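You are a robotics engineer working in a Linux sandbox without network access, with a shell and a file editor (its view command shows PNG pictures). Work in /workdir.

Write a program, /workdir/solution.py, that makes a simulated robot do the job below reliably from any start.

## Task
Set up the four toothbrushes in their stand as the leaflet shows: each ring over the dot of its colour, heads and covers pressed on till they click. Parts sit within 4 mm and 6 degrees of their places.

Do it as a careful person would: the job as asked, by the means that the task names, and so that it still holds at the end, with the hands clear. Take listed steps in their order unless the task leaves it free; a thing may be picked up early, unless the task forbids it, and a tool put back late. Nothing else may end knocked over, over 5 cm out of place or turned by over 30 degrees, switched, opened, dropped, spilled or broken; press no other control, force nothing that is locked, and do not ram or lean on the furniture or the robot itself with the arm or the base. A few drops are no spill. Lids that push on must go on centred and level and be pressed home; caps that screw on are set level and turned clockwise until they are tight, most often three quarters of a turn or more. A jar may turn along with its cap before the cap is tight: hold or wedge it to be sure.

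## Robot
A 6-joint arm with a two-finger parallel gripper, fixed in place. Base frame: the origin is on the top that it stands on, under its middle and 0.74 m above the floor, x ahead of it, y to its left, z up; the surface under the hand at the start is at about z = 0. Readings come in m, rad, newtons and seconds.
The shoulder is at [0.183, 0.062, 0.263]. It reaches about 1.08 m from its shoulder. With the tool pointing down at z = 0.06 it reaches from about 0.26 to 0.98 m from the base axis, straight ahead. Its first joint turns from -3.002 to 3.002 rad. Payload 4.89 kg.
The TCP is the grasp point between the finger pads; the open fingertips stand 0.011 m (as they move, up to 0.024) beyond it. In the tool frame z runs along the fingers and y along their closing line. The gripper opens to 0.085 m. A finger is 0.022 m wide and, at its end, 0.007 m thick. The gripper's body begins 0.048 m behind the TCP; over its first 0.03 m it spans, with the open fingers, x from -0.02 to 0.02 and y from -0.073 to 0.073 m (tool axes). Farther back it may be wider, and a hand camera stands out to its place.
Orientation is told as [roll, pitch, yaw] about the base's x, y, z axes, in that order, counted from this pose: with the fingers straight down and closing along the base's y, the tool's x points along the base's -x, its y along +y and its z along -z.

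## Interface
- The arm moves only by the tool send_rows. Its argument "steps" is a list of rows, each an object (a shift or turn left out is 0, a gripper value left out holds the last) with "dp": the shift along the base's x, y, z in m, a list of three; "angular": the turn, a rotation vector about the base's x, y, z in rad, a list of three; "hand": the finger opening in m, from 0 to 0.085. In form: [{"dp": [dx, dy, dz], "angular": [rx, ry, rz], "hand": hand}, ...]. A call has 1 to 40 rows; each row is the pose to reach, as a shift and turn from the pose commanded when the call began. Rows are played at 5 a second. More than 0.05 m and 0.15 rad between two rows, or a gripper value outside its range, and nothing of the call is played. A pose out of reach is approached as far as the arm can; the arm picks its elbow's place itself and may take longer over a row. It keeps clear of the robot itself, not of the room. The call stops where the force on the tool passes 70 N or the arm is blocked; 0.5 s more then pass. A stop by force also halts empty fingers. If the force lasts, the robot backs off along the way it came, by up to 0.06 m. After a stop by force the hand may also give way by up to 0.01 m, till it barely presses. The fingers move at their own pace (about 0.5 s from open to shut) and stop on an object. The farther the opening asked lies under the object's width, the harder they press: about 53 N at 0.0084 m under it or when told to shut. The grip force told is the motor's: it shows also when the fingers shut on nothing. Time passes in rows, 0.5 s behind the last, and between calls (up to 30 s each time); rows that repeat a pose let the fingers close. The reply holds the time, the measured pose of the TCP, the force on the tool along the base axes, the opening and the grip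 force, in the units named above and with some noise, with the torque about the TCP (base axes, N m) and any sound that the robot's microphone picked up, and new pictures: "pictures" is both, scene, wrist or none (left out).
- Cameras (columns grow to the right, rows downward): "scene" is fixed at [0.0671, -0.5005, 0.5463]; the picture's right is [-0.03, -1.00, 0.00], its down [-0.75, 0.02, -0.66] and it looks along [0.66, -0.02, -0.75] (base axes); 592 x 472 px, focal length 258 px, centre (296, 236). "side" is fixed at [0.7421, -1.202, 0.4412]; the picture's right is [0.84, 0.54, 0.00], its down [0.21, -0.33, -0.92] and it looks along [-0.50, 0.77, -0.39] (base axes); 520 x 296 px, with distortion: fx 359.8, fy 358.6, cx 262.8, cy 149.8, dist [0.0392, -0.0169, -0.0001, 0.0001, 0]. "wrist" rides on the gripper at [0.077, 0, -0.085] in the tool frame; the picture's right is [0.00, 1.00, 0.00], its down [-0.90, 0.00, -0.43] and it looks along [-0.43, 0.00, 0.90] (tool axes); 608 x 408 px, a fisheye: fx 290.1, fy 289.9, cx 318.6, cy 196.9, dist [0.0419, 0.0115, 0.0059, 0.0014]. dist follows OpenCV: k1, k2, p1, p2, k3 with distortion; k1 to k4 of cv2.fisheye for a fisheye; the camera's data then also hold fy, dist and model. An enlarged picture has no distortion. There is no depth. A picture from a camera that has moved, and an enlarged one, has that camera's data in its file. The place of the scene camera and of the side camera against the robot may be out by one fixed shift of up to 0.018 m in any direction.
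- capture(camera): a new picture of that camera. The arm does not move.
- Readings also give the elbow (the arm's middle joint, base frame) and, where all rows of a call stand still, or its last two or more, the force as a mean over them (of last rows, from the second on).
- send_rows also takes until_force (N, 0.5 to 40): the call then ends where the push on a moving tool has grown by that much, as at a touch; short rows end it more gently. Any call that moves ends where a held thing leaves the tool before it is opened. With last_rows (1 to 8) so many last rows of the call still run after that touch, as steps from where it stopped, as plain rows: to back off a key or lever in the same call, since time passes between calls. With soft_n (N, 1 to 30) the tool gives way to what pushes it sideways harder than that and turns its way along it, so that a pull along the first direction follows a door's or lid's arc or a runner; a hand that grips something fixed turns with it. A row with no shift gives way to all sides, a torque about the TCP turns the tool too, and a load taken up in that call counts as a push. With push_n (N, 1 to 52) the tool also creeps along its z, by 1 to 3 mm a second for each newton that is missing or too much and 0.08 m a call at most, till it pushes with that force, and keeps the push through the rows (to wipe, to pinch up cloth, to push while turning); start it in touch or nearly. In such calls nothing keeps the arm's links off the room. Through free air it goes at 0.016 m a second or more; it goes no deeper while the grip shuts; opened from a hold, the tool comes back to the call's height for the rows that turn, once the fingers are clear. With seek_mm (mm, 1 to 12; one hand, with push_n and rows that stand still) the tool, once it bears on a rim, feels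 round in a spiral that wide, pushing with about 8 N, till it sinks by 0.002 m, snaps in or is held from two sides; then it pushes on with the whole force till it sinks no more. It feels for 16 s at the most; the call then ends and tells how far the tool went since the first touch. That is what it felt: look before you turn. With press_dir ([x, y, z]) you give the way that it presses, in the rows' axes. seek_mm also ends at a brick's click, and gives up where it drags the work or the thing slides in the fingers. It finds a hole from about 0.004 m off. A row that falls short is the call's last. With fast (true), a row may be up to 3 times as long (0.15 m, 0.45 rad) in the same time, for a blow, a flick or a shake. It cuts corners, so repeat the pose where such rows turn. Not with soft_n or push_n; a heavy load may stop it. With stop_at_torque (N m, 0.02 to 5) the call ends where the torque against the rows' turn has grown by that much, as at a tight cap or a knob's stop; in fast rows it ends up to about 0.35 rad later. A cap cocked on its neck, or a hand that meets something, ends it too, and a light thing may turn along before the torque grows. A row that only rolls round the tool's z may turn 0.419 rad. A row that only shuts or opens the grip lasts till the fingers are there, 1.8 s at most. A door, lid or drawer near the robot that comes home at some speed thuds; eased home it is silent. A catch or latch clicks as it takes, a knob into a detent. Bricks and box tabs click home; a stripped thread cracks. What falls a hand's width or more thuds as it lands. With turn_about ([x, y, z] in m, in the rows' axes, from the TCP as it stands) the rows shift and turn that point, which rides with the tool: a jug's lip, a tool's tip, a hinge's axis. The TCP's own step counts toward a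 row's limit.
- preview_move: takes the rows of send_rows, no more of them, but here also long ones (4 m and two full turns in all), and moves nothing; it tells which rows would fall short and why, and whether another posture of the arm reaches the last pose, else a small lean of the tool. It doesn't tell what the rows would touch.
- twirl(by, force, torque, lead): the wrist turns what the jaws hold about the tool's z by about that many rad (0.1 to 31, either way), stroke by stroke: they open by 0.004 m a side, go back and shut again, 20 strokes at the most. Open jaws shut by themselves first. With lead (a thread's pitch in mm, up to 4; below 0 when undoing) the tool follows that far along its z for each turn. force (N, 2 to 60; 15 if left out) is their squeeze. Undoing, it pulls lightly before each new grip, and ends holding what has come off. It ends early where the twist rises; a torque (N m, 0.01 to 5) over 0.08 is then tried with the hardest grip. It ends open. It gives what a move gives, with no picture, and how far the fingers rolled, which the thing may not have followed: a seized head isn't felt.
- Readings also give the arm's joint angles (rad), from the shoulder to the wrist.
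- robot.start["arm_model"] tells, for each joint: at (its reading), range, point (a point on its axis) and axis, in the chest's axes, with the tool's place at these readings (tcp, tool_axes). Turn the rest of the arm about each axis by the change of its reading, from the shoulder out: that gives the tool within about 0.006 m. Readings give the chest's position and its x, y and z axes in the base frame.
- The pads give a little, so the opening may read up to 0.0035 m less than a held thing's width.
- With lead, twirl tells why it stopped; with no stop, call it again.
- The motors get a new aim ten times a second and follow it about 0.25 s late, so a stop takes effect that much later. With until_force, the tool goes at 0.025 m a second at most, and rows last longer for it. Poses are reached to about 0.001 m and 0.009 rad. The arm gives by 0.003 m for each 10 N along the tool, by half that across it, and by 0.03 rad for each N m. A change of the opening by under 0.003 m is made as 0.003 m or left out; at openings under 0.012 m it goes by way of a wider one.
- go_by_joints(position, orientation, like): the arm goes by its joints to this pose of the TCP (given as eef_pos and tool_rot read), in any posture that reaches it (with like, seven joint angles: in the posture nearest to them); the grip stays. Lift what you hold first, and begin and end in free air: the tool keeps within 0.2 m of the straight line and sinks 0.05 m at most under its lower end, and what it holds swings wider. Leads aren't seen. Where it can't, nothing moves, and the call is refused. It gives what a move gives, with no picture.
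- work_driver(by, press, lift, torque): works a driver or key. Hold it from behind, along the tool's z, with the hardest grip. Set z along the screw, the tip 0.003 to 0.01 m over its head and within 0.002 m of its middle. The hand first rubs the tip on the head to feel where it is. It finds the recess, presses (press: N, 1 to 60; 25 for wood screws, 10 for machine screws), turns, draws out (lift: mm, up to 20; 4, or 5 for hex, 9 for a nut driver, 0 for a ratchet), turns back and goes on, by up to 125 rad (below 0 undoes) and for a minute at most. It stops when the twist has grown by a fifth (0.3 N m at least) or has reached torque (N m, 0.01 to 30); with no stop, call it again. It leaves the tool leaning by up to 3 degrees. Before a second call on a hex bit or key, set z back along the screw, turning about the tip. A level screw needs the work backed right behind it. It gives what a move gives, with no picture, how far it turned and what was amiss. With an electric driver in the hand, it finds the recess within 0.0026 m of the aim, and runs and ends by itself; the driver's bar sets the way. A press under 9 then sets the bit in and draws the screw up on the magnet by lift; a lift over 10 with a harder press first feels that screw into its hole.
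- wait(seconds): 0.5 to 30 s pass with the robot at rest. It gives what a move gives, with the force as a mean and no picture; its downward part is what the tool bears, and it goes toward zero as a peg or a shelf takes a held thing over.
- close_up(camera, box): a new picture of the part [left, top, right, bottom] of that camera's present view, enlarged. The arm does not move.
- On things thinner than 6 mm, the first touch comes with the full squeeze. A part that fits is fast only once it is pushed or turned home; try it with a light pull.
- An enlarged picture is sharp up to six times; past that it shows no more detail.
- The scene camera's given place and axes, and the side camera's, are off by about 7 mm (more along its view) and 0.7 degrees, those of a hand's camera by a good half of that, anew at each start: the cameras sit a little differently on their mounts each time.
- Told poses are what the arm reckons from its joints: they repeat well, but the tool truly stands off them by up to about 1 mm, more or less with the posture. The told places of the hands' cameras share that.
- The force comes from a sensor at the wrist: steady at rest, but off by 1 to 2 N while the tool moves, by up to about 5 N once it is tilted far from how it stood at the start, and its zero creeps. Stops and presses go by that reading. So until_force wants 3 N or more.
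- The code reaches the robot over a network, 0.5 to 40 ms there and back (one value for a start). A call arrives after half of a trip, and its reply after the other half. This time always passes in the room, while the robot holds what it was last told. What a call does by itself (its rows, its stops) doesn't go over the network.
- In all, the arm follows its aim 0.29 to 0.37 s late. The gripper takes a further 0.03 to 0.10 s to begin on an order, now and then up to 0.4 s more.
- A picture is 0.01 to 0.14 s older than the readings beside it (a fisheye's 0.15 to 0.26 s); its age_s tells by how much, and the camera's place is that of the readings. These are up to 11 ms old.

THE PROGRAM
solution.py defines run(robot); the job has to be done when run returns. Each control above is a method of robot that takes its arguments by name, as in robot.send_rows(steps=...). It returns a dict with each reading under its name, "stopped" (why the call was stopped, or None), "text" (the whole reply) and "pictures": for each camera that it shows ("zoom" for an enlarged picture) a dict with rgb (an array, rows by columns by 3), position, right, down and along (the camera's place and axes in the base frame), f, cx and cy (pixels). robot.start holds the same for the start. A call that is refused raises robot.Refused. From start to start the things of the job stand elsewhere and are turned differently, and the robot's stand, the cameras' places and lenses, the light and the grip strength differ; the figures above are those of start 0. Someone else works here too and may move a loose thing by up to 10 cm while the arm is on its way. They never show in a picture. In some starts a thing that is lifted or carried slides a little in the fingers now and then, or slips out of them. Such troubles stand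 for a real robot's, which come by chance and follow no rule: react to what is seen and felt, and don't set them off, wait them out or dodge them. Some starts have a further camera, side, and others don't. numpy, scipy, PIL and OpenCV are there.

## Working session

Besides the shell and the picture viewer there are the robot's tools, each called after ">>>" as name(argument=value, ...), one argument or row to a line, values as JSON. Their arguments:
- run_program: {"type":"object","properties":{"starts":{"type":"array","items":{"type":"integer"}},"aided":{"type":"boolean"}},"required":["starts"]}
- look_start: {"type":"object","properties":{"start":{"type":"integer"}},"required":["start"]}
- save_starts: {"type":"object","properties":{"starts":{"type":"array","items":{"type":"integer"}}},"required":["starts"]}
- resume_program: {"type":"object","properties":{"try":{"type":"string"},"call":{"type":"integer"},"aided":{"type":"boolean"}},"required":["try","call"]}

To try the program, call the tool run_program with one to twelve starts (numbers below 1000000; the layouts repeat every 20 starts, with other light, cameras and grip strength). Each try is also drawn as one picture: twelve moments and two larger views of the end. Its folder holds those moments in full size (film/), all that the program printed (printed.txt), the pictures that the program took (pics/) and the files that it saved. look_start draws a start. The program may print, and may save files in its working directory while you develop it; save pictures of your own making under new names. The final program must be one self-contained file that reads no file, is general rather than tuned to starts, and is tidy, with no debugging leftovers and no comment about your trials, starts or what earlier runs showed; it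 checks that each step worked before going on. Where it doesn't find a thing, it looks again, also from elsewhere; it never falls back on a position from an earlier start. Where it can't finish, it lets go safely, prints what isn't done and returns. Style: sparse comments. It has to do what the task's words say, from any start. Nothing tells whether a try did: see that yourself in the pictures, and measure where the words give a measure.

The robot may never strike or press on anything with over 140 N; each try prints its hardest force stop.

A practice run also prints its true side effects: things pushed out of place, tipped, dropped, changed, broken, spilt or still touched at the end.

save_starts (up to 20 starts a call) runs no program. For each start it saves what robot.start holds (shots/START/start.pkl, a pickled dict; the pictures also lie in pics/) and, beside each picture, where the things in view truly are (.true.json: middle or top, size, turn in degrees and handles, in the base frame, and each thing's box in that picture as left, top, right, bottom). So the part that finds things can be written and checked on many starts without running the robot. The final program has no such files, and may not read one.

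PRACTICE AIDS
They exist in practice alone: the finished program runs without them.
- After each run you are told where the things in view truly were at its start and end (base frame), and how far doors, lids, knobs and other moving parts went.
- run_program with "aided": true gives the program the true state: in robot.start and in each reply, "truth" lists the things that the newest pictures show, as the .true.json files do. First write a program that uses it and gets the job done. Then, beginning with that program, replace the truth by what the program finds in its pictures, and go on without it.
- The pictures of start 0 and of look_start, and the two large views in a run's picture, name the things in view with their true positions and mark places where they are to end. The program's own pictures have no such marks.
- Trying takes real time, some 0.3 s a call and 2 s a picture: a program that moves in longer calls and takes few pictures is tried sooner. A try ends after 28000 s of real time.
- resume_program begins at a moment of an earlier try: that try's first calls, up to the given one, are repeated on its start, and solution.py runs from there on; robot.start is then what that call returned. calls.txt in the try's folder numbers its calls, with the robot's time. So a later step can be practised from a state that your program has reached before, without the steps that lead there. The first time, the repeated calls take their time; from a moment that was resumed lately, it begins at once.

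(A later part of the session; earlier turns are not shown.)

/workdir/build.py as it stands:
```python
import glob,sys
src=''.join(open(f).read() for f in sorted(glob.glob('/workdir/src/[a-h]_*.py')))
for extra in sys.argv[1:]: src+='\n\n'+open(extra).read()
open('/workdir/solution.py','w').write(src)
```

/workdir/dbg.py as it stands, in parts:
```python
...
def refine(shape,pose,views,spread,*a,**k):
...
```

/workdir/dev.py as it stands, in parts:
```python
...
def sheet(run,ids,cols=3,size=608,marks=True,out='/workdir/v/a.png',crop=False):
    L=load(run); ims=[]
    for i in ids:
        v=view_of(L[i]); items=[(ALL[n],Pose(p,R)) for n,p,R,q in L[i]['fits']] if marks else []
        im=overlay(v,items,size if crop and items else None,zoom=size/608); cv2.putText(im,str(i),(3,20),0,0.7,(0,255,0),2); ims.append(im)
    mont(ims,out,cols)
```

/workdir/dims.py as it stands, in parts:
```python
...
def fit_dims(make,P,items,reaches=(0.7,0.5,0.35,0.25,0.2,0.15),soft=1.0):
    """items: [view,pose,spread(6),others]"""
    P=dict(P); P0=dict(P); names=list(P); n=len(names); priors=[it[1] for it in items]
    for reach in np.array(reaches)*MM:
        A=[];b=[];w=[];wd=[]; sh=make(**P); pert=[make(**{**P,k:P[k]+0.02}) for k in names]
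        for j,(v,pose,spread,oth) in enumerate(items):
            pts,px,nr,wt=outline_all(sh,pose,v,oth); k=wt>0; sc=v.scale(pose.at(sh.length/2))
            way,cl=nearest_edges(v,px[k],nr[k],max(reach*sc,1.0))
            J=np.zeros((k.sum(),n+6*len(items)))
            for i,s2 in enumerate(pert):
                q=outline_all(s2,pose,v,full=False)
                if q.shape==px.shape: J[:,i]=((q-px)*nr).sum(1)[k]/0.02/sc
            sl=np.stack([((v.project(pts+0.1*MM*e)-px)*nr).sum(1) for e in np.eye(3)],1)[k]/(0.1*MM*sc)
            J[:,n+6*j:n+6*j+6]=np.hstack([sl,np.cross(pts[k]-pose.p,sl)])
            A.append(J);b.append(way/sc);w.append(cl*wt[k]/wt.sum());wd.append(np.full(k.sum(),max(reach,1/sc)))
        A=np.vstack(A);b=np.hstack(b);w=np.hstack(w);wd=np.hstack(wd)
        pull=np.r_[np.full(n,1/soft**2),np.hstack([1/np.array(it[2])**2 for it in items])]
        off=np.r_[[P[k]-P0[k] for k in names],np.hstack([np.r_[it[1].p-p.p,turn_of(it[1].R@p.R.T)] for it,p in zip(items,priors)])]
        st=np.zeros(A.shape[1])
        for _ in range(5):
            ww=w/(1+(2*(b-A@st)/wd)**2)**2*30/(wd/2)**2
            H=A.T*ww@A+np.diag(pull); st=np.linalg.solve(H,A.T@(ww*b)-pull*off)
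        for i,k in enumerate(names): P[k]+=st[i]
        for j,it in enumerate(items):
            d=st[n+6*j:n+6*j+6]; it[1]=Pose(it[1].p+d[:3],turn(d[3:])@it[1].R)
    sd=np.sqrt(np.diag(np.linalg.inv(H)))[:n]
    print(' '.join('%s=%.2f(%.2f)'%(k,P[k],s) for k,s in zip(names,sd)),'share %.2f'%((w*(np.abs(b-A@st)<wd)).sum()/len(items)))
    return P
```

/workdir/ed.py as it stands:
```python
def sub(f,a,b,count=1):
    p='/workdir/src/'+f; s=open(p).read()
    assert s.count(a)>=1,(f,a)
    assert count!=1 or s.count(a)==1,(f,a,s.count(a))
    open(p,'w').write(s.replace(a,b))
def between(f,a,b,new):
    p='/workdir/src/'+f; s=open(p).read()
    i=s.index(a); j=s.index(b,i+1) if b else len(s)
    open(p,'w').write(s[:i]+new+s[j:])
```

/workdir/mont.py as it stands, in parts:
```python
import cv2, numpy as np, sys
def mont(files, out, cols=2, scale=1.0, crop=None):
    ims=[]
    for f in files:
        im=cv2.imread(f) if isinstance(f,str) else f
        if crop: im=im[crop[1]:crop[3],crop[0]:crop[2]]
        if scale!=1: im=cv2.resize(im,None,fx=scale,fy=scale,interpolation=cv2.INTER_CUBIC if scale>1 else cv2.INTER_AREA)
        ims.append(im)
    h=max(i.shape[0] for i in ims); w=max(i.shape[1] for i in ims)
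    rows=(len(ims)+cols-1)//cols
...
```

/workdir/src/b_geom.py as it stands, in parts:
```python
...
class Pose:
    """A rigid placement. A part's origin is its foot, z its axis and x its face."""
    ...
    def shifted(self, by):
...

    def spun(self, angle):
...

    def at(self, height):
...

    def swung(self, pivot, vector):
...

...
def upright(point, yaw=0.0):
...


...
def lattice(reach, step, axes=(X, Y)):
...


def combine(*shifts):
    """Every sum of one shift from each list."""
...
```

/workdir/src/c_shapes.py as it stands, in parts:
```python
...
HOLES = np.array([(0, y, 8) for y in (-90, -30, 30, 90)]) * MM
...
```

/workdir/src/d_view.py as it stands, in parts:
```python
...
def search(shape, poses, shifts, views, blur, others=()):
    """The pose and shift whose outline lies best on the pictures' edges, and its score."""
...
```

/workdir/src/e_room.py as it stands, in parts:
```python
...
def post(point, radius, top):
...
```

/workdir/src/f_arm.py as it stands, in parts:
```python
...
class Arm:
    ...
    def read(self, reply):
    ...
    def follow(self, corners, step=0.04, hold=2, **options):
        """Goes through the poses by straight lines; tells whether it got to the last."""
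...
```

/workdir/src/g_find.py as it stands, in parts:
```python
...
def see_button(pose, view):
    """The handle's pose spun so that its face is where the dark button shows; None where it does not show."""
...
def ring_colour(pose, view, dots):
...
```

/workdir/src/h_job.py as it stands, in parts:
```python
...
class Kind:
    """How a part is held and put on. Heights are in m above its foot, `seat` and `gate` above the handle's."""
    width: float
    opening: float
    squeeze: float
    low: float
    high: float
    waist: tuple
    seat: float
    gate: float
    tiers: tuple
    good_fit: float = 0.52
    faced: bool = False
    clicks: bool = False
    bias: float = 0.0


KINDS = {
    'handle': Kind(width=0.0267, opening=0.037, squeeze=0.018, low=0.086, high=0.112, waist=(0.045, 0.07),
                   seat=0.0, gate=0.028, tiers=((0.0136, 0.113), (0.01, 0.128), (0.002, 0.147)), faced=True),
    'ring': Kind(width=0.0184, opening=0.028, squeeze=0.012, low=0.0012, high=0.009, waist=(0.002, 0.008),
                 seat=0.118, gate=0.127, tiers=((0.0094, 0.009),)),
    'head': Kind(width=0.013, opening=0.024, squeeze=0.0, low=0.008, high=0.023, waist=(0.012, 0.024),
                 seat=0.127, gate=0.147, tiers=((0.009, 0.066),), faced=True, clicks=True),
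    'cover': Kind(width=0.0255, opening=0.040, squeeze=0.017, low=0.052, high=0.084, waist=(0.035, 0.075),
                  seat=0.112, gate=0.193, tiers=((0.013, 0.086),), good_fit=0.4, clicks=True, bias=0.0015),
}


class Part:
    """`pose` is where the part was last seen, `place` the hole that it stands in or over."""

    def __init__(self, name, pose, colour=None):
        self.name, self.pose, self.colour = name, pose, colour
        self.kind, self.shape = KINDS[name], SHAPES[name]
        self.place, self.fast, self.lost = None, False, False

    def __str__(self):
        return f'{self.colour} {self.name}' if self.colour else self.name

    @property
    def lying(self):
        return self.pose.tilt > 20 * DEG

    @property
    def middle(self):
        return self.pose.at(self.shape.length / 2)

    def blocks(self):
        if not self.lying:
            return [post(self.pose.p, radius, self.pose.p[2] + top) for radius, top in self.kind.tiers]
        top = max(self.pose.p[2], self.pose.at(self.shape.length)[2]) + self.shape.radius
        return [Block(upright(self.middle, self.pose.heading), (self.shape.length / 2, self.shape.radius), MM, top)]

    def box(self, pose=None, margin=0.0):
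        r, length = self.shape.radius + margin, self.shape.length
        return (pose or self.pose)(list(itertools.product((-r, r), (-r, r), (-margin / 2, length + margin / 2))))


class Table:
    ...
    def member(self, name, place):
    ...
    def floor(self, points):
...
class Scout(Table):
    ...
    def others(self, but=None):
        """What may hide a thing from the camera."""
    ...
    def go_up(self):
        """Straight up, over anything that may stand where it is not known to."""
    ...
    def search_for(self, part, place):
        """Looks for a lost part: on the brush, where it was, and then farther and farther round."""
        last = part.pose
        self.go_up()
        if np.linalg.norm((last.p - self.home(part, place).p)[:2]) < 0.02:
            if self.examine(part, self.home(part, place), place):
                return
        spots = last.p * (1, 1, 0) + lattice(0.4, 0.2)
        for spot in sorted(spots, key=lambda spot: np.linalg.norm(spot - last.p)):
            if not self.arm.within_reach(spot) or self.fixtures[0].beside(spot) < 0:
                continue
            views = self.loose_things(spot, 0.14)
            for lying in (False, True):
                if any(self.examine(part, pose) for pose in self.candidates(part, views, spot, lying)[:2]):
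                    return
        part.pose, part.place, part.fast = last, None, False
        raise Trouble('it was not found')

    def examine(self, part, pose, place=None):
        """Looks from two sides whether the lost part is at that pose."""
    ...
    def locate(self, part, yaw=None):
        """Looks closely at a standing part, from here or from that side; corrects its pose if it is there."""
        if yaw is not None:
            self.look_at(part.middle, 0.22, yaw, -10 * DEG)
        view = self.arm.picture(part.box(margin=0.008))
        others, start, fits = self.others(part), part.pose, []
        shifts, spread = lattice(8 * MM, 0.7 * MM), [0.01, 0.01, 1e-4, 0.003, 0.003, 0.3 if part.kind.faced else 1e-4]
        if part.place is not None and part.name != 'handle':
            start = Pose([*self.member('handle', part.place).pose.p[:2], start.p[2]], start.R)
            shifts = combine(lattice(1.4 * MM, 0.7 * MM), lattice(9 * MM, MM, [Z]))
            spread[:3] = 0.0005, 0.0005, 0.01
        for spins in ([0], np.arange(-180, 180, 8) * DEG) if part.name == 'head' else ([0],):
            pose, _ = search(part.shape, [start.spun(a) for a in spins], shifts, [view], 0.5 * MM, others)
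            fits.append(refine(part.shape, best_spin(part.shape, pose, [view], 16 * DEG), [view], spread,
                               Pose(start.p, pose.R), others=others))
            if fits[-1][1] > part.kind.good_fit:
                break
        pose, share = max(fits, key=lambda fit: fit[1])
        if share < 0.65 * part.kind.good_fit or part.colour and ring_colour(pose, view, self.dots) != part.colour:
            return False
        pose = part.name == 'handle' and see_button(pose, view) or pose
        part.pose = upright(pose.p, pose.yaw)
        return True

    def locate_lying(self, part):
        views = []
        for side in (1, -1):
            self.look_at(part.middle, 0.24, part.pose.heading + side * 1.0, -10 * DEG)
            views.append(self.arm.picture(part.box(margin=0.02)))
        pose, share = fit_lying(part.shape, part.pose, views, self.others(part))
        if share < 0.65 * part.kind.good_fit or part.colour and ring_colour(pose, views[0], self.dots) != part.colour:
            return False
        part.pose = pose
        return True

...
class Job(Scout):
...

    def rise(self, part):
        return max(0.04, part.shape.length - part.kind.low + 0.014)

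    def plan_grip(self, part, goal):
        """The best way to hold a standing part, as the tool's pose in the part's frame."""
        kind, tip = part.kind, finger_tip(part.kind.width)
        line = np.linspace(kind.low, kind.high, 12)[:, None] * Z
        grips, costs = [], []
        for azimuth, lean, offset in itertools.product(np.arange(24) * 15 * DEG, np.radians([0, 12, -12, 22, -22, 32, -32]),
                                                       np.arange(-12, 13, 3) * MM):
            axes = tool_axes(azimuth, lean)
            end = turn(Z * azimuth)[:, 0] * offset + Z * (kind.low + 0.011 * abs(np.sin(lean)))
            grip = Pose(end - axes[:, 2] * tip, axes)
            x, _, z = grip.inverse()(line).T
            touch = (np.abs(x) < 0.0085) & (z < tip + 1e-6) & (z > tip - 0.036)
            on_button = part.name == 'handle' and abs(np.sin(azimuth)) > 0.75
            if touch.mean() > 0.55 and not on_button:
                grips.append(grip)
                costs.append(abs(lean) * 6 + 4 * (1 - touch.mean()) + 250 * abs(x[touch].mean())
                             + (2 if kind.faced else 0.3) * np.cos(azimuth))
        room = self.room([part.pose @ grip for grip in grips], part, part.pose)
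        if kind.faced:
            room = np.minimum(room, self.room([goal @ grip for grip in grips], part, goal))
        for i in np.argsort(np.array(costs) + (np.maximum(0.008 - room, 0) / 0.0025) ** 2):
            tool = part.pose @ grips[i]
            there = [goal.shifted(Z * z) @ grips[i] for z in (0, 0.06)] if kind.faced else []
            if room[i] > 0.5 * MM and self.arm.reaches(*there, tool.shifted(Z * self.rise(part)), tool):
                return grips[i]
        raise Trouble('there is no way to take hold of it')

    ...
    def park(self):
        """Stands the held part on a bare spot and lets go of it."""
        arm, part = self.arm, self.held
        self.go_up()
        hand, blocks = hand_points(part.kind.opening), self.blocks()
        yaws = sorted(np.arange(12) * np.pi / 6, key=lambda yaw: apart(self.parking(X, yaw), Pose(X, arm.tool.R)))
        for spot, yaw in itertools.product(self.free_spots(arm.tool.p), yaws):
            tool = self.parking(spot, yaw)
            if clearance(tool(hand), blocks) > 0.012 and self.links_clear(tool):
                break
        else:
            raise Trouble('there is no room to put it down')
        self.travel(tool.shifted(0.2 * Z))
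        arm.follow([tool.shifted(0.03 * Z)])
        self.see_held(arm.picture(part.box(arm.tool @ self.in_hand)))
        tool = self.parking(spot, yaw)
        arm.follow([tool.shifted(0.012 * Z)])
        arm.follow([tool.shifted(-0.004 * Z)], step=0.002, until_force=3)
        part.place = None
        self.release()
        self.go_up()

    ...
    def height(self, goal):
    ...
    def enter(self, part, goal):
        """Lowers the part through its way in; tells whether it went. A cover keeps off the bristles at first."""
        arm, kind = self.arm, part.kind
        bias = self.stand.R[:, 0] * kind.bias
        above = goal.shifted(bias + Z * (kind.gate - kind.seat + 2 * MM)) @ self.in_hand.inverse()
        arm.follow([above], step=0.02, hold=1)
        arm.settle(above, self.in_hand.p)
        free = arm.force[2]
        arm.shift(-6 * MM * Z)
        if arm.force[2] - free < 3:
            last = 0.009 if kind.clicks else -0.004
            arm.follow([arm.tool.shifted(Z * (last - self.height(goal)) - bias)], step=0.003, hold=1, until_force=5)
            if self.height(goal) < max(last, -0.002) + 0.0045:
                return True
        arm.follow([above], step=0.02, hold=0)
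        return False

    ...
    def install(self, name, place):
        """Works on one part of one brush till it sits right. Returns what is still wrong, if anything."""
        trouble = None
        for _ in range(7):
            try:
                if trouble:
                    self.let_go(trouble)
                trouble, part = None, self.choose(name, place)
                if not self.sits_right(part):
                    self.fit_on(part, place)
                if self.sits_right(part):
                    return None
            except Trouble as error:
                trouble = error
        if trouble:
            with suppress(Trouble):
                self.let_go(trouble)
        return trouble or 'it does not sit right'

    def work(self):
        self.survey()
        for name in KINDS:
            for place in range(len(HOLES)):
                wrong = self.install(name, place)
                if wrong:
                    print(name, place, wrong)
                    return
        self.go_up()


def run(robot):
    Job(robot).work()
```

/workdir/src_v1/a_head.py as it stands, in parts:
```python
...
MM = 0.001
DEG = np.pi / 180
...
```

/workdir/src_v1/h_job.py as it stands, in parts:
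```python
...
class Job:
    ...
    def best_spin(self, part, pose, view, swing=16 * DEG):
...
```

```bash
cd /workdir; for s in 0 2 3 4 5 7; do echo "== $s"; python3 - <<E
import re
L=open('runs/021_start$s/trace.txt').read().split('\n')
out=[];i=0
while i<len(L):
    if '> enter' in L[i]:
        k=L[i].split()[-1]; j=i+1; rows=[]
        while ' = ' not in L[j] and '!' not in L[j]:
            m=re.search(r'rows \[(.*?)\] F \[(.*?)\]',L[j]); rows.append((float(m[1].split()[2]),float(m[2].split()[2]),'stopped' in L[j])); j+=1
        ok=L[j].split()[-1]
        if ok!='True': out.append('%s:%s'%(k,' '.join('%.1f/%.1f%s'%(a,b,'s' if c else '') for a,b,c in rows[-3:-1])))
        else: out.append(k+':OK %.1f'%rows[-1][0])
        i=j
    i+=1
print(len(out)); print(' | '.join(out[8:26]))
print([o for o in out if 'OK' not in o and not o.startswith('head')])
E
done
```

```text
== 0
77
head:OK 179.0 | head:183.0/0.1 181.7/2.0s | head:184.0/0.1 181.8/2.2s | head:182.3/0.3 181.9/2.1s | head:182.8/-0.4 181.6/2.4s | head:182.7/-0.5 181.9/2.0s | head:182.5/-0.5 181.6/2.0s | head:183.3/0.0 181.5/1.8s | head:182.9/-0.5 181.6/1.7s | head:182.7/-0.2 181.5/2.1s | head:189.6/-1.0 186.9/8.7 | head:183.3/-0.4 181.5/1.6s | head:183.2/0.1 181.8/1.9s | head:183.7/-0.7 181.4/1.8s | head:188.7/-0.2 187.1/10.3 | head:189.9/-0.8 187.0/7.6 | head:183.3/0.0 181.6/1.6s | head:183.0/-0.4 181.7/1.6s
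[]
== 2
25
head:183.1/0.9 180.9/2.3s | head:183.4/0.6 181.1/1.9s | head:OK 180.8 | head:184.1/0.4 181.8/2.0s | head:183.8/0.4 182.0/2.0s | head:184.3/0.3 182.0/1.5s | head:184.4/0.7 182.0/2.1s | head:184.6/0.6 181.8/1.8s | head:184.1/0.2 181.7/2.1s | head:OK 181.6 | head:OK 179.8 | head:183.6/0.8 181.5/1.9s | head:OK 181.2 | cover:OK 205.4 | cover:OK 205.2 | cover:OK 205.4 | cover:OK 207.5
[]
== 3
113
head:182.5/0.5 181.2/1.3s | head:183.0/0.2 181.1/1.5s | head:183.4/-0.3 181.4/1.3s | head:183.4/0.2 181.1/1.1s | head:183.2/0.0 181.1/1.7s | head:183.4/0.2 181.3/1.5s | head:183.0/0.1 181.1/1.5s | head:183.2/-0.2 181.3/1.5s | head:183.1/0.1 181.3/1.4s | head:189.7/-0.4 187.5/6.4 | head:183.0/0.1 181.2/1.3s | head:182.9/0.0 181.3/1.2s | head:183.9/-0.1 181.5/1.2s | head:189.9/-0.8 187.3/6.9 | head:189.3/-0.5 187.3/8.9 | head:183.8/-0.1 182.0/1.2s | head:183.2/0.0 182.0/1.2s | head:183.2/-0.4 181.9/0.4s
[]
== 4
205
orangering:OK 153.6 | head:183.4/-0.7 182.0/1.2s | head:183.2/-0.3 182.1/1.5s | head:184.1/0.0 182.6/0.2s | head:183.4/0.3 181.9/1.4s | head:183.1/0.4 182.1/1.7s | head:184.1/-0.2 182.3/1.0s | head:183.5/-0.1 182.3/1.7s | head:183.5/0.3 182.1/1.8s | head:183.0/-0.6 182.2/1.0s | head:189.5/-1.0 188.1/8.2 | head:189.5/0.1 187.9/9.0 | head:189.4/-0.3 188.0/8.6 | head:189.1/-0.5 187.9/8.9 | head:184.1/-0.4 182.5/0.5s | head:189.4/-0.4 188.0/6.9 | head:183.1/0.1 181.5/1.6s | head:183.1/-0.3 181.6/1.0s
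['handle:144.9/0.0 124.7/1.2s']
== 5
219
head:184.1/0.8 181.9/1.4s | head:184.0/0.7 182.0/2.1s | head:185.2/0.3 181.7/1.4s | head:184.0/0.0 182.0/1.5s | head:184.3/-0.1 182.2/1.7s | head:184.3/0.2 182.1/1.7s | head:184.8/0.2 182.0/1.2s | head:184.8/0.4 182.1/1.8s | head:183.7/0.0 181.9/2.0s | head:184.2/0.6 181.6/2.7s | head:183.8/0.3 182.1/1.8s | head:190.1/0.0 188.2/6.6 | head:190.0/0.2 188.1/8.6 | head:189.9/0.2 188.1/8.6 | head:184.5/0.6 181.6/1.2s | head:183.7/0.3 181.9/2.1s | head:183.7/0.5 181.7/2.4s | head:183.4/0.0 182.2/2.0s
[]
== 7
83
head:OK 179.7 | head:182.4/0.9 181.3/2.2s | head:182.9/0.9 181.4/2.3s | head:183.1/1.1 181.2/1.9s | head:183.4/0.6 181.2/2.3s | head:182.5/1.7 181.1/2.1s | head:183.9/0.9 181.2/2.3s | head:183.6/0.5 181.3/1.8s | head:182.5/1.1 181.0/2.8s | head:OK 180.9 | head:183.0/0.9 181.1/2.3s | head:184.0/0.8 181.3/2.0s | head:183.4/0.7 181.3/2.0s | head:183.2/1.4 181.0/2.3s | head:183.4/0.6 180.7/2.3s | head:182.8/0.8 181.2/2.0s | head:182.7/1.4 180.9/2.1s | head:183.3/0.5 181.1/2.5s
[]
```

```bash
cd /workdir; n=$(grep -n "> install handle 3" runs/021_start6/trace.txt | head -1 | cut -d: -f1); sed -n "$n,+70p" runs/021_start6/trace.txt | cut -c1-170
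```

```text
 80   > install handle 3
 80    > fit_on handle 3
 80     > pick handle
 80      > plan_grip handle
 80       = grip [ -2.6   1.5 112.3] [150.  22.   0.]
 81      . 16 rows [ 296.  -928.1  191.8] F [ 0.5 -0.6  0.2] w 37.6  
 81      > confirm handle
 81       > locate handle
 82        picture 28
 82        fit handle [ 297.4 -930.4    4.4] yaw 0.2 tilt 0.0 share 0.74 | err [ 0.4 -0.4 -0.1] yaw 0.2 (tilt 0)
 82        = True
 82      > grasp handle
 83       . 1 rows [ 295.3 -929.5  192.1] F [ 0.  -0.4  0.2] w 37.6  
 84       . 17 rows [ 295.3 -928.4  116.4] F [ 0.4 -0.7  0.3] w 37.6  
 85       . 3 rows [ 295.3 -928.4  116.6] F [ 0.7 -0.8  0.5] w 26.5  
 85     > put handle 3
 85      > carry handle 3
 85       > best_turn handle
 85        = 0.0000
 86       NEW toothbrush handle [ 301. -899.   78.] 85.0 10
 86       NEW blue marker ring [ 359. -786.    8.] 136.0 0
 86       NEW pink marker ring [ 376. -915.    8.] 89.0 0
 86       NEW green marker ring [ 378. -735.    8.] 89.0 0
 86       . 19 rows [ 283.2 -837.5  156.8] F [ 0.5 -0.8  0. ] w 16.4  stopped in row 5: the held thing left the tool; the commanded pose is 
 86       ! Dropped('it slipped out of the fingers')
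 86      ! Dropped('it slipped out of the fingers')
 86     ! Dropped('it slipped out of the fingers')
 86    > let_go it slipped out of the fingers
 87     . 3 rows [ 283.2 -837.7  156.7] F [ 0.7 -1.2  0. ] w 37.6  
 88     . 3 rows [ 283.3 -837.5  240.1] F [-0.1 -0.9 -0.1] w 37.6  
 88     > review
 89      . 24 rows [ 346.7 -593.8  252.2] F [-0.6 -0.5  0.2] w 84.8  
 90      . 10 rows [ 364.9 -566.1  254.4] F [-0.8 -0.1  0.5] w 84.8  
 91      picture 29
 91      > fit_slab <<run_path>.Shape object at 0x7ff566f31d30> 
 91       fit stand [ 323.3 -565.8   -0.1] yaw 43.2 tilt 0.0 share 0.90 | err [ 0.3 -0.8 -0.1] yaw 0.2 (tilt 0)
 91       fit stand [ 323.3 -565.8   -0.1] yaw 43.2 tilt 0.0 share 0.90 | err [ 0.3 -0.8 -0.1] yaw 0.2 (tilt 0)
 91       = [ 323.3 -565.8   -0.1] yaw 43.2 tilt 0.0
 92      . 11 rows [ 372.4 -818.6  229.6] F [-0.6  0.7  0.7] w 84.8  
 93      picture 30
 93      > fit_slab <<run_path>.Shape object at 0x7ff5575b3110> 
 93       fit tray [ 341.2 -821.5   -0. ] yaw -0.5 tilt 0.0 share 0.55 
 93       fit tray [ 341.2 -821.5   -0. ] yaw -0.5 tilt 0.0 share 0.55 
 93       = [ 341.2 -821.5   -0. ] yaw -0.5 tilt 0.0
 94      . 17 rows [ 376.9 -259.6  230.1] F [-0.6 -0.2  0.4] w 84.8  
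 95      picture 31
 95      > fit_slab <<run_path>.Shape object at 0x7ff5575b3110> 
 95       fit tray [ 336.1 -259.9   -0. ] yaw 0.4 tilt 0.0 share 0.55 
 95       fit tray [ 336.1 -259.9   -0. ] yaw 0.4 tilt 0.0 share 0.55 
 95       fit tray [ 335.2 -158.8   -0. ] yaw 0.7 tilt 0.0 share 0.19 
 95       = [ 336.1 -259.9   -0. ] yaw 0.4 tilt 0.0
 95    > fit_on handle 3
 95     > search_for handle 3
 96      . 16 rows [ 328.  -769.2  218.2] F [-0.3  0.2  0.4] w 84.8  
 97      picture 32
 98      . 16 rows [ 307.1 -873.6  218.3] F [-0.4  0.8  0.9] w 84.8  
 99      picture 33
 99      > candidates handle ['', ''] [ 286.  -839.2    0. ] False
 99       fit handle [ 301.9 -890.1    4.4] yaw -0.0 tilt 0.0 share 0.19 | err [ 0.9  8.9 -0.1] yaw 5.0 (tilt 10)
 99       fit handle [ 297.3 -786.3    4.4] yaw 0.0 tilt 0.0 share 0.17 | err [ -3.7 112.7  -0.1] yaw 5.0 (tilt 10)
 99       fit handle [ 280.  -926.9    4.4] yaw 0.0 tilt 0.0 share 0.15 | err [-20.9 -28.   -0.1] yaw 5.0 (tilt 10)
 99       fit handle [ 282.3 -819.5    4.4] yaw 0.0 tilt 0.0 share 0.16 | err [-18.7  79.5  -0.1] yaw 5.0 (tilt 10)
 99       fit handle [ 298.  -745.3    4.4] yaw 0.0 tilt 0.0 share 0.14 | err [ -86.  -114.2   -4.1] yaw -43.0 (tilt 0)
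 99       = []
 99      > candidates handle ['', ''] [ 286.  -839.2    0. ] True
 99       fit handle [ 255.  -826.3   13.6] yaw 89.0 tilt 90.0 share 0.37 | err [-45.1 146.2 -64.4] yaw 94.0 (tilt 10)
 99       fit handle [ 303.1 -832.3   18. ] yaw 89.4 tilt 90.0 share 0.20 | err [  2.5 140.2 -60. ] yaw 94.4 (tilt 10)
 99       fit handle [ 253.4 -886.3   13.6] yaw 89.6 tilt 90.0 share 0.18 | err [-47.3  86.2 -64.4] yaw 94.6 (tilt 10)
 99       fit handle [ 395.6 -825.1   18. ] yaw -88.5 tilt 90.0 share 0.30 | err [  12.7 -120.6  -64. ] yaw -131.5 (tilt 0)
 99       fit handle [ 304.3 -894.1   18. ] yaw -94.0 tilt 90.0 share 0.21 | err [  2.3  78.4 -60. ] yaw -89.0 (tilt 10)
 99       = ['[ 255.  -826.3   13.6] yaw 89.0 tilt 90.0', '[ 395.6 -825.1   18. ] yaw -88.5 tilt 90.0', '[ 304.3 -894.1   18. ] yaw -94.0 tilt 90.0', '[ 303.1 -832.3   18
```

```bash
cd /workdir; python3 -c "
from dev import *
sheet('021_start6',[28,30,32,33],cols=2,marks=False)
"; ls runs/021_start6 runs/021_start6/film; sed -n 80,90p runs/021_start6/calls.txt | cut -c1-250
```

```text
runs/021_start6:
calls.txt
film
film.png
log.pkl
pics
printed.txt
solution.py
trace.txt

runs/021_start6/film:
00_0s.png
01_24s.png
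02_58s.png
03_75s.png
04_95s.png
05_114s.png
06_148s.png
07_175s.png
08_232s.png
09_277s.png
10_374s.png
11_430s.png
80 160.5 s close_up
81 165.4 s send_rows
82 165.4 s close_up
83 166.5 s send_rows
84 170.6 s send_rows
85 172.1 s send_rows
86 173.7 s send_rows
87 175.2 s send_rows
88 176.5 s send_rows
89 182.1 s send_rows
90 184.8 s send_rows
```

View /workdir/v/a.png

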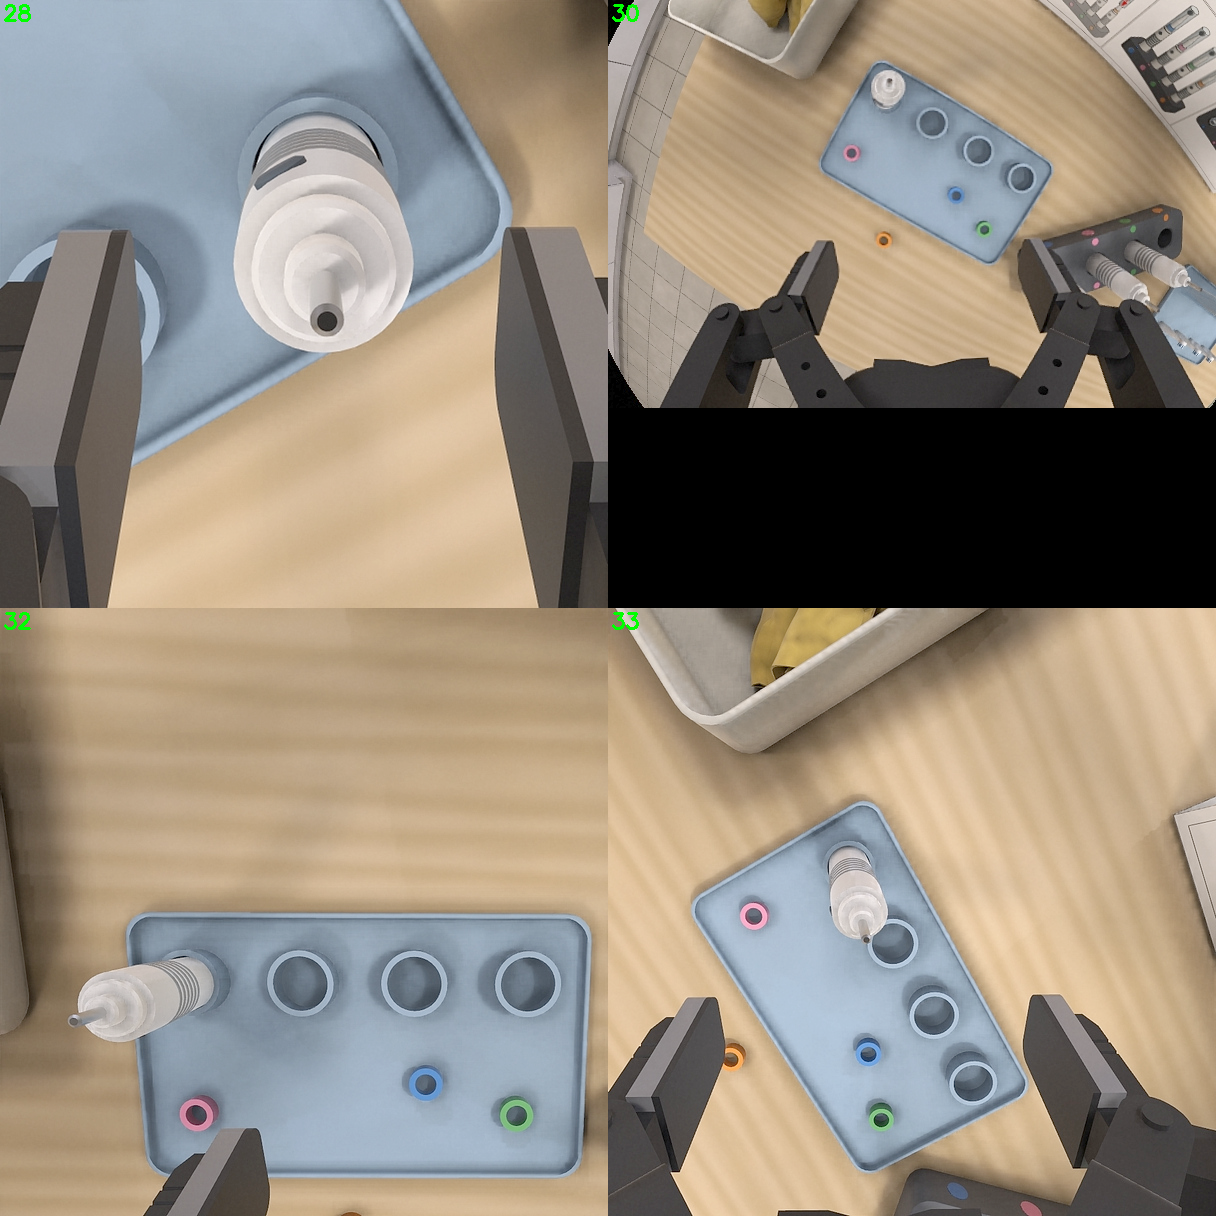

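```bash
cd /workdir; cat ed.py
python3 - <<'E'
from ed import *
f='src/h_job.py'
sub(f,'''    gate: float
    tiers: tuple''','''    gate: float
    slack: float
    tiers: tuple''')
sub(f,'''    """How a part is held and put on. Heights are in m above its foot, `seat` and `gate` above the handle's."""''',
'''    """How a part is held and put on. Heights are in m above its foot, `seat` and `gate` above the handle's.
    It passes its way in at `gate` and goes freely till it is `slack` over its seat."""''')
between(f,"KINDS = {","class Part:",'''KINDS = {
    'handle': Kind(width=0.0267, opening=0.037, squeeze=0.018, low=0.086, high=0.112, waist=(0.045, 0.07),
                   seat=0.0, gate=0.028, slack=-0.004, tiers=((0.0136, 0.113), (0.01, 0.128), (0.002, 0.147)),
                   faced=True),
    'ring': Kind(width=0.0184, opening=0.028, squeeze=0.012, low=0.0012, high=0.009, waist=(0.002, 0.008),
                 seat=0.118, gate=0.127, slack=-0.004, tiers=((0.0094, 0.009),)),
    'head': Kind(width=0.013, opening=0.024, squeeze=0.0, low=0.008, high=0.023, waist=(0.012, 0.024),
                 seat=0.127, gate=0.147, slack=0.014, tiers=((0.009, 0.066),), faced=True, clicks=True),
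    'cover': Kind(width=0.0255, opening=0.040, squeeze=0.017, low=0.052, high=0.084, waist=(0.035, 0.075),
                  seat=0.112, gate=0.193, slack=0.009, tiers=((0.013, 0.086),), good_fit=0.4, clicks=True,
                  bias=0.0015),
}


''')
sub(f,'''            last = 0.009 if kind.clicks else -0.004
            arm.follow([arm.tool.shifted(Z * (last - self.height(goal)) - bias)], step=0.003, hold=1, until_force=5)
            if self.height(goal) < max(last, -0.002) + 0.0045:''','''            arm.follow([arm.tool.shifted(Z * (kind.slack - self.height(goal)) - bias)], step=0.003, hold=1, until_force=5)
            if self.height(goal) < max(kind.slack, -0.002) + 0.0045:''')
sub(f,'''            return [post(self.pose.p, radius, self.pose.p[2] + top) for radius, top in self.kind.tiers]''',
'''            return [post(self.pose.at(top / 2), radius + top / 2 * self.pose.tilt, self.pose.p[2] + top)
                    for radius, top in self.kind.tiers]''')
sub(f,'''    def blocks(self):
        if not self.lying:''','''    @property
    def way_out(self):
        """The shift that takes the fingers from their grip to clear above the part."""
        return max(0.04, self.shape.length - self.kind.low + 0.014) * (Z if self.lying else self.pose.R[:, 2])

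    def blocks(self):
        if not self.lying:''')
sub(f,'''    def rise(self, part):
        return max(0.04, part.shape.length - part.kind.low + 0.014)

''','')
s=open(f).read()
s=s.replace("tool.shifted(Z * self.rise(part))","tool.shifted(part.way_out)")
open(f,'w').write(s)
sub(f,'''        part.place = None
        for offsets in''','''        part.place = None
        self.arm.follow([self.arm.tool.shifted(part.way_out)], step=0.015, hold=1)
        for offsets in''')
between(f,"        others, start, fits = self.others(part), part.pose, []","    def locate_lying",'''        others, start, fits = self.others(part), upright(part.pose.p, part.pose.yaw), []
        shifts, spread = lattice(8 * MM, 0.7 * MM), [0.01, 0.01, 1e-4, 0.003, 0.003, 0.3 if part.kind.faced else 1e-4]
        if part.place is not None and part.name != 'handle':
            start.p[:2] = self.member('handle', part.place).pose.p[:2]
            shifts = combine(lattice(1.4 * MM, 0.7 * MM), lattice(9 * MM, MM, [Z]))
            spread[:3] = 0.0005, 0.0005, 0.01
        trials = [([start], shifts, spread, 1.0)]
        if part.name == 'head':
            trials.append(([start.spun(a) for a in np.arange(-180, 180, 8) * DEG], shifts, spread, 1.0))
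        if part.place is None and part.name != 'ring':
            trials.append(([start.swung(start.p, lean) for lean in lattice(12 * DEG, 1.5 * DEG)],
                           lattice(4 * MM, 0.7 * MM), [*spread[:3], 0.03, 0.03, spread[5]], 0.8))
        for poses, shifts, spread, trust in trials:
            pose, _ = search(part.shape, poses, shifts, [view], 0.5 * MM, others)
            pose, share = refine(part.shape, best_spin(part.shape, pose, [view], 16 * DEG), [view], spread,
                                 Pose(start.p, pose.R), others=others)
            fits.append((pose, share * trust))
            if share > part.kind.good_fit:
                break
        pose, share = max(fits, key=lambda fit: fit[1])
        if share < 0.65 * part.kind.good_fit or part.colour and ring_colour(pose, view, self.dots) != part.colour:
            return False
        pose = part.name == 'handle' and see_button(pose, view) or pose
        part.pose = pose if pose.tilt > 2 * DEG else upright(pose.p, pose.yaw)
        return True

''')
sub(f,'''        spots = last.p * (1, 1, 0) + lattice(0.4, 0.2)''','''        elif self.examine(part, upright([*last.p[:2], self.floor(last.p)], last.yaw)):
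            return
        spots = last.p * (1, 1, 0) + lattice(0.4, 0.2)''')
sub(f,"for _ in range(7):","for _ in range(5):")
sub(f,'''        for name in KINDS:
            for place in range(len(HOLES)):
                wrong = self.install(name, place)
                if wrong:
                    print(name, place, wrong)
                    return
        self.go_up()
''','''        undone = {}
        for name, (place, colour) in itertools.product(KINDS, enumerate(self.dots)):
            if colour not in undone and (wrong := self.install(name, place)):
                undone[colour] = f'its {name} and what follows are not done: {wrong}'
        self.go_up()
        for colour, wrong in undone.items():
            print(f'The {colour} brush: {wrong}.')
''')
E
grep -n "rise(" src/h_job.py plan.py; python3 --version; python3 build.py dbg.py && python3 -c "import solution"
```

```text
def sub(f,a,b,count=1):
    p='/workdir/src/'+f; s=open(p).read()
    assert s.count(a)>=1,(f,a)
    assert count!=1 or s.count(a)==1,(f,a,s.count(a))
    open(p,'w').write(s.replace(a,b))
def between(f,a,b,new):
    p='/workdir/src/'+f; s=open(p).read()
    i=s.index(a); j=s.index(b,i+1) if b else len(s)
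    open(p,'w').write(s[:i]+new+s[j:])
src/h_job.py:423:    def rise(self, part):
src/h_job.py:449:            if room[i] > 0.5 * MM and self.arm.reaches(*there, tool.shifted(Z * self.rise(part)), tool):
src/h_job.py:455:        self.travel(tool.shifted(Z * self.rise(part)))
src/h_job.py:507:        arm.follow([arm.tool.shifted(Z * self.rise(part))], step=0.02, hold=1)
Python 3.13.15Traceback (most recent call last):
  File "<stdin>", line 3, in <module>
  File "/workdir/ed.py", line 2, in sub
    p='/workdir/src/'+f; s=open(p).read()
                           ~~~~^^^
FileNotFoundError: [Errno 2] No such file or directory: '/workdir/src/src/h_job.py'
```

```bash
cd /workdir; ls /tmp/bash_jobs.*/ | tail -3; d=$(ls -dt /tmp/bash_jobs.*/*/ | sed -n 2p); ls $d
```

```text
ff83f829ef57
aided.py
base.py
build.py
cal.py
dbg.py
dev.py
dims.py
e1.py
e2.py
e3.py
e4.py
ed.py
geo.py
held.py
mont.py
pics
plan.py
prof.py
runs
shots
sl.py
solution.py
src
src_v1
start0
t1.py
t10.py
t2.py
t3.py
t4.py
t5.py
t6.py
t7.py
t8.py
t9.py
tab.py
tl.py
trace.txt
v
vis.py
x1.py
x2.py
x_drop.py
```

```bash
cd /workdir; cat > /tmp/e.py <<'E'
from ed import *
f='h_job.py'
sub(f,'''    gate: float
    tiers: tuple''','''    gate: float
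    slack: float
    tiers: tuple''')
sub(f,'''`seat` and `gate` above the handle's."""''',
'''`seat` and `gate` above the handle's.
    It passes its way in at `gate` and goes freely till it is `slack` over its seat."""''')
sub(f,"gate=0.028, tiers=((0.0136, 0.113), (0.01, 0.128), (0.002, 0.147)), faced","gate=0.028, slack=-0.004, tiers=((0.0136, 0.113), (0.01, 0.128), (0.002, 0.147)),\n                   faced")
sub(f,"gate=0.127, ","gate=0.127, slack=-0.004, ")
sub(f,"gate=0.147, ","gate=0.147, slack=0.014, ")
sub(f,"gate=0.193, ","gate=0.193, slack=0.009, ")
sub(f,"clicks=True, bias","clicks=True,\n                  bias")
sub(f,"            last = 0.009 if kind.clicks else -0.004\n","")
sub(f,"(last - self.height(goal))","(kind.slack - self.height(goal))")
sub(f,"max(last, -0.002)","max(kind.slack, -0.002)")
sub(f,'''            return [post(self.pose.p, radius, self.pose.p[2] + top) for radius, top in self.kind.tiers]''',
'''            return [post(self.pose.at(top / 2), radius + top / 2 * self.pose.tilt, self.pose.p[2] + top)
                    for radius, top in self.kind.tiers]''')
sub(f,'''    def blocks(self):
        if not self.lying:''','''    @property
    def way_out(self):
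        """The shift that takes the fingers from their grip to clear above the part."""
        return max(0.04, self.shape.length - self.kind.low + 0.014) * (Z if self.lying else self.pose.R[:, 2])

    def blocks(self):
        if not self.lying:''')
between(f,"    def rise(self","    def plan_grip","")
sub(f,"tool.shifted(Z * self.rise(part))","tool.shifted(part.way_out)",0)
sub(f,'''        part.place = None
        for offsets in''','''        part.place = None
        self.arm.follow([self.arm.tool.shifted(part.way_out)], step=0.015, hold=1)
        for offsets in''')
between(f,"        others, start, fits = self.others(part), part.pose, []","    def locate_lying",'''        others, start, fits = self.others(part), upright(part.pose.p, part.pose.yaw), []
        shifts, spread = lattice(8 * MM, 0.7 * MM), [0.01, 0.01, 1e-4, 0.003, 0.003, 0.3 if part.kind.faced else 1e-4]
        if part.place is not None and part.name != 'handle':
            start.p[:2] = self.member('handle', part.place).pose.p[:2]
            shifts = combine(lattice(1.4 * MM, 0.7 * MM), lattice(9 * MM, MM, [Z]))
            spread[:3] = 0.0005, 0.0005, 0.01
        trials = [([start], shifts, spread, 1.0)]
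        if part.name == 'head':
            trials.append(([start.spun(a) for a in np.arange(-180, 180, 8) * DEG], shifts, spread, 1.0))
        if part.place is None and part.name != 'ring':
            trials.append(([start.swung(start.p, lean) for lean in lattice(12 * DEG, 1.5 * DEG)],
                           lattice(4 * MM, 0.7 * MM), [*spread[:3], 0.03, 0.03, spread[5]], 0.8))
        for poses, shifts, spread, trust in trials:
            pose, _ = search(part.shape, poses, shifts, [view], 0.5 * MM, others)
            pose, share = refine(part.shape, best_spin(part.shape, pose, [view], 16 * DEG), [view], spread,
                                 Pose(start.p, pose.R), others=others)
            fits.append((pose, share * trust))
            if share > part.kind.good_fit:
                break
        pose, share = max(fits, key=lambda fit: fit[1])
        if share < 0.65 * part.kind.good_fit or part.colour and ring_colour(pose, view, self.dots) != part.colour:
            return False
        pose = part.name == 'handle' and see_button(pose, view) or pose
        part.pose = pose if pose.tilt > 2 * DEG else upright(pose.p, pose.yaw)
        return True

''')
sub(f,'''        spots = last.p * (1, 1, 0) + lattice(0.4, 0.2)''','''        elif self.examine(part, upright([*last.p[:2], self.floor(last.p)], last.yaw)):
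            return
        spots = last.p * (1, 1, 0) + lattice(0.4, 0.2)''')
sub(f,"for _ in range(7):","for _ in range(5):")
between(f,"        for name in KINDS:\n","\n\ndef run(",'''        undone = {}
        for name, (place, colour) in itertools.product(KINDS, enumerate(self.dots)):
            if colour not in undone and (wrong := self.install(name, place)):
                undone[colour] = f'its {name} and what follows are not done: {wrong}'
        self.go_up()
        for colour, wrong in undone.items():
            print(f'The {colour} brush: {wrong}.')
''')
E
cat > go.sh <<'E'
#!/bin/sh
cd /workdir; PYTHONPATH=/workdir python3 /tmp/e.py && python3 build.py ${1:-dbg.py} && python3 -c "import solution" && echo built
E
chmod +x go.sh; ./go.sh; grep -n "rise(" src/h_job.py plan.py
```

```text
built
```

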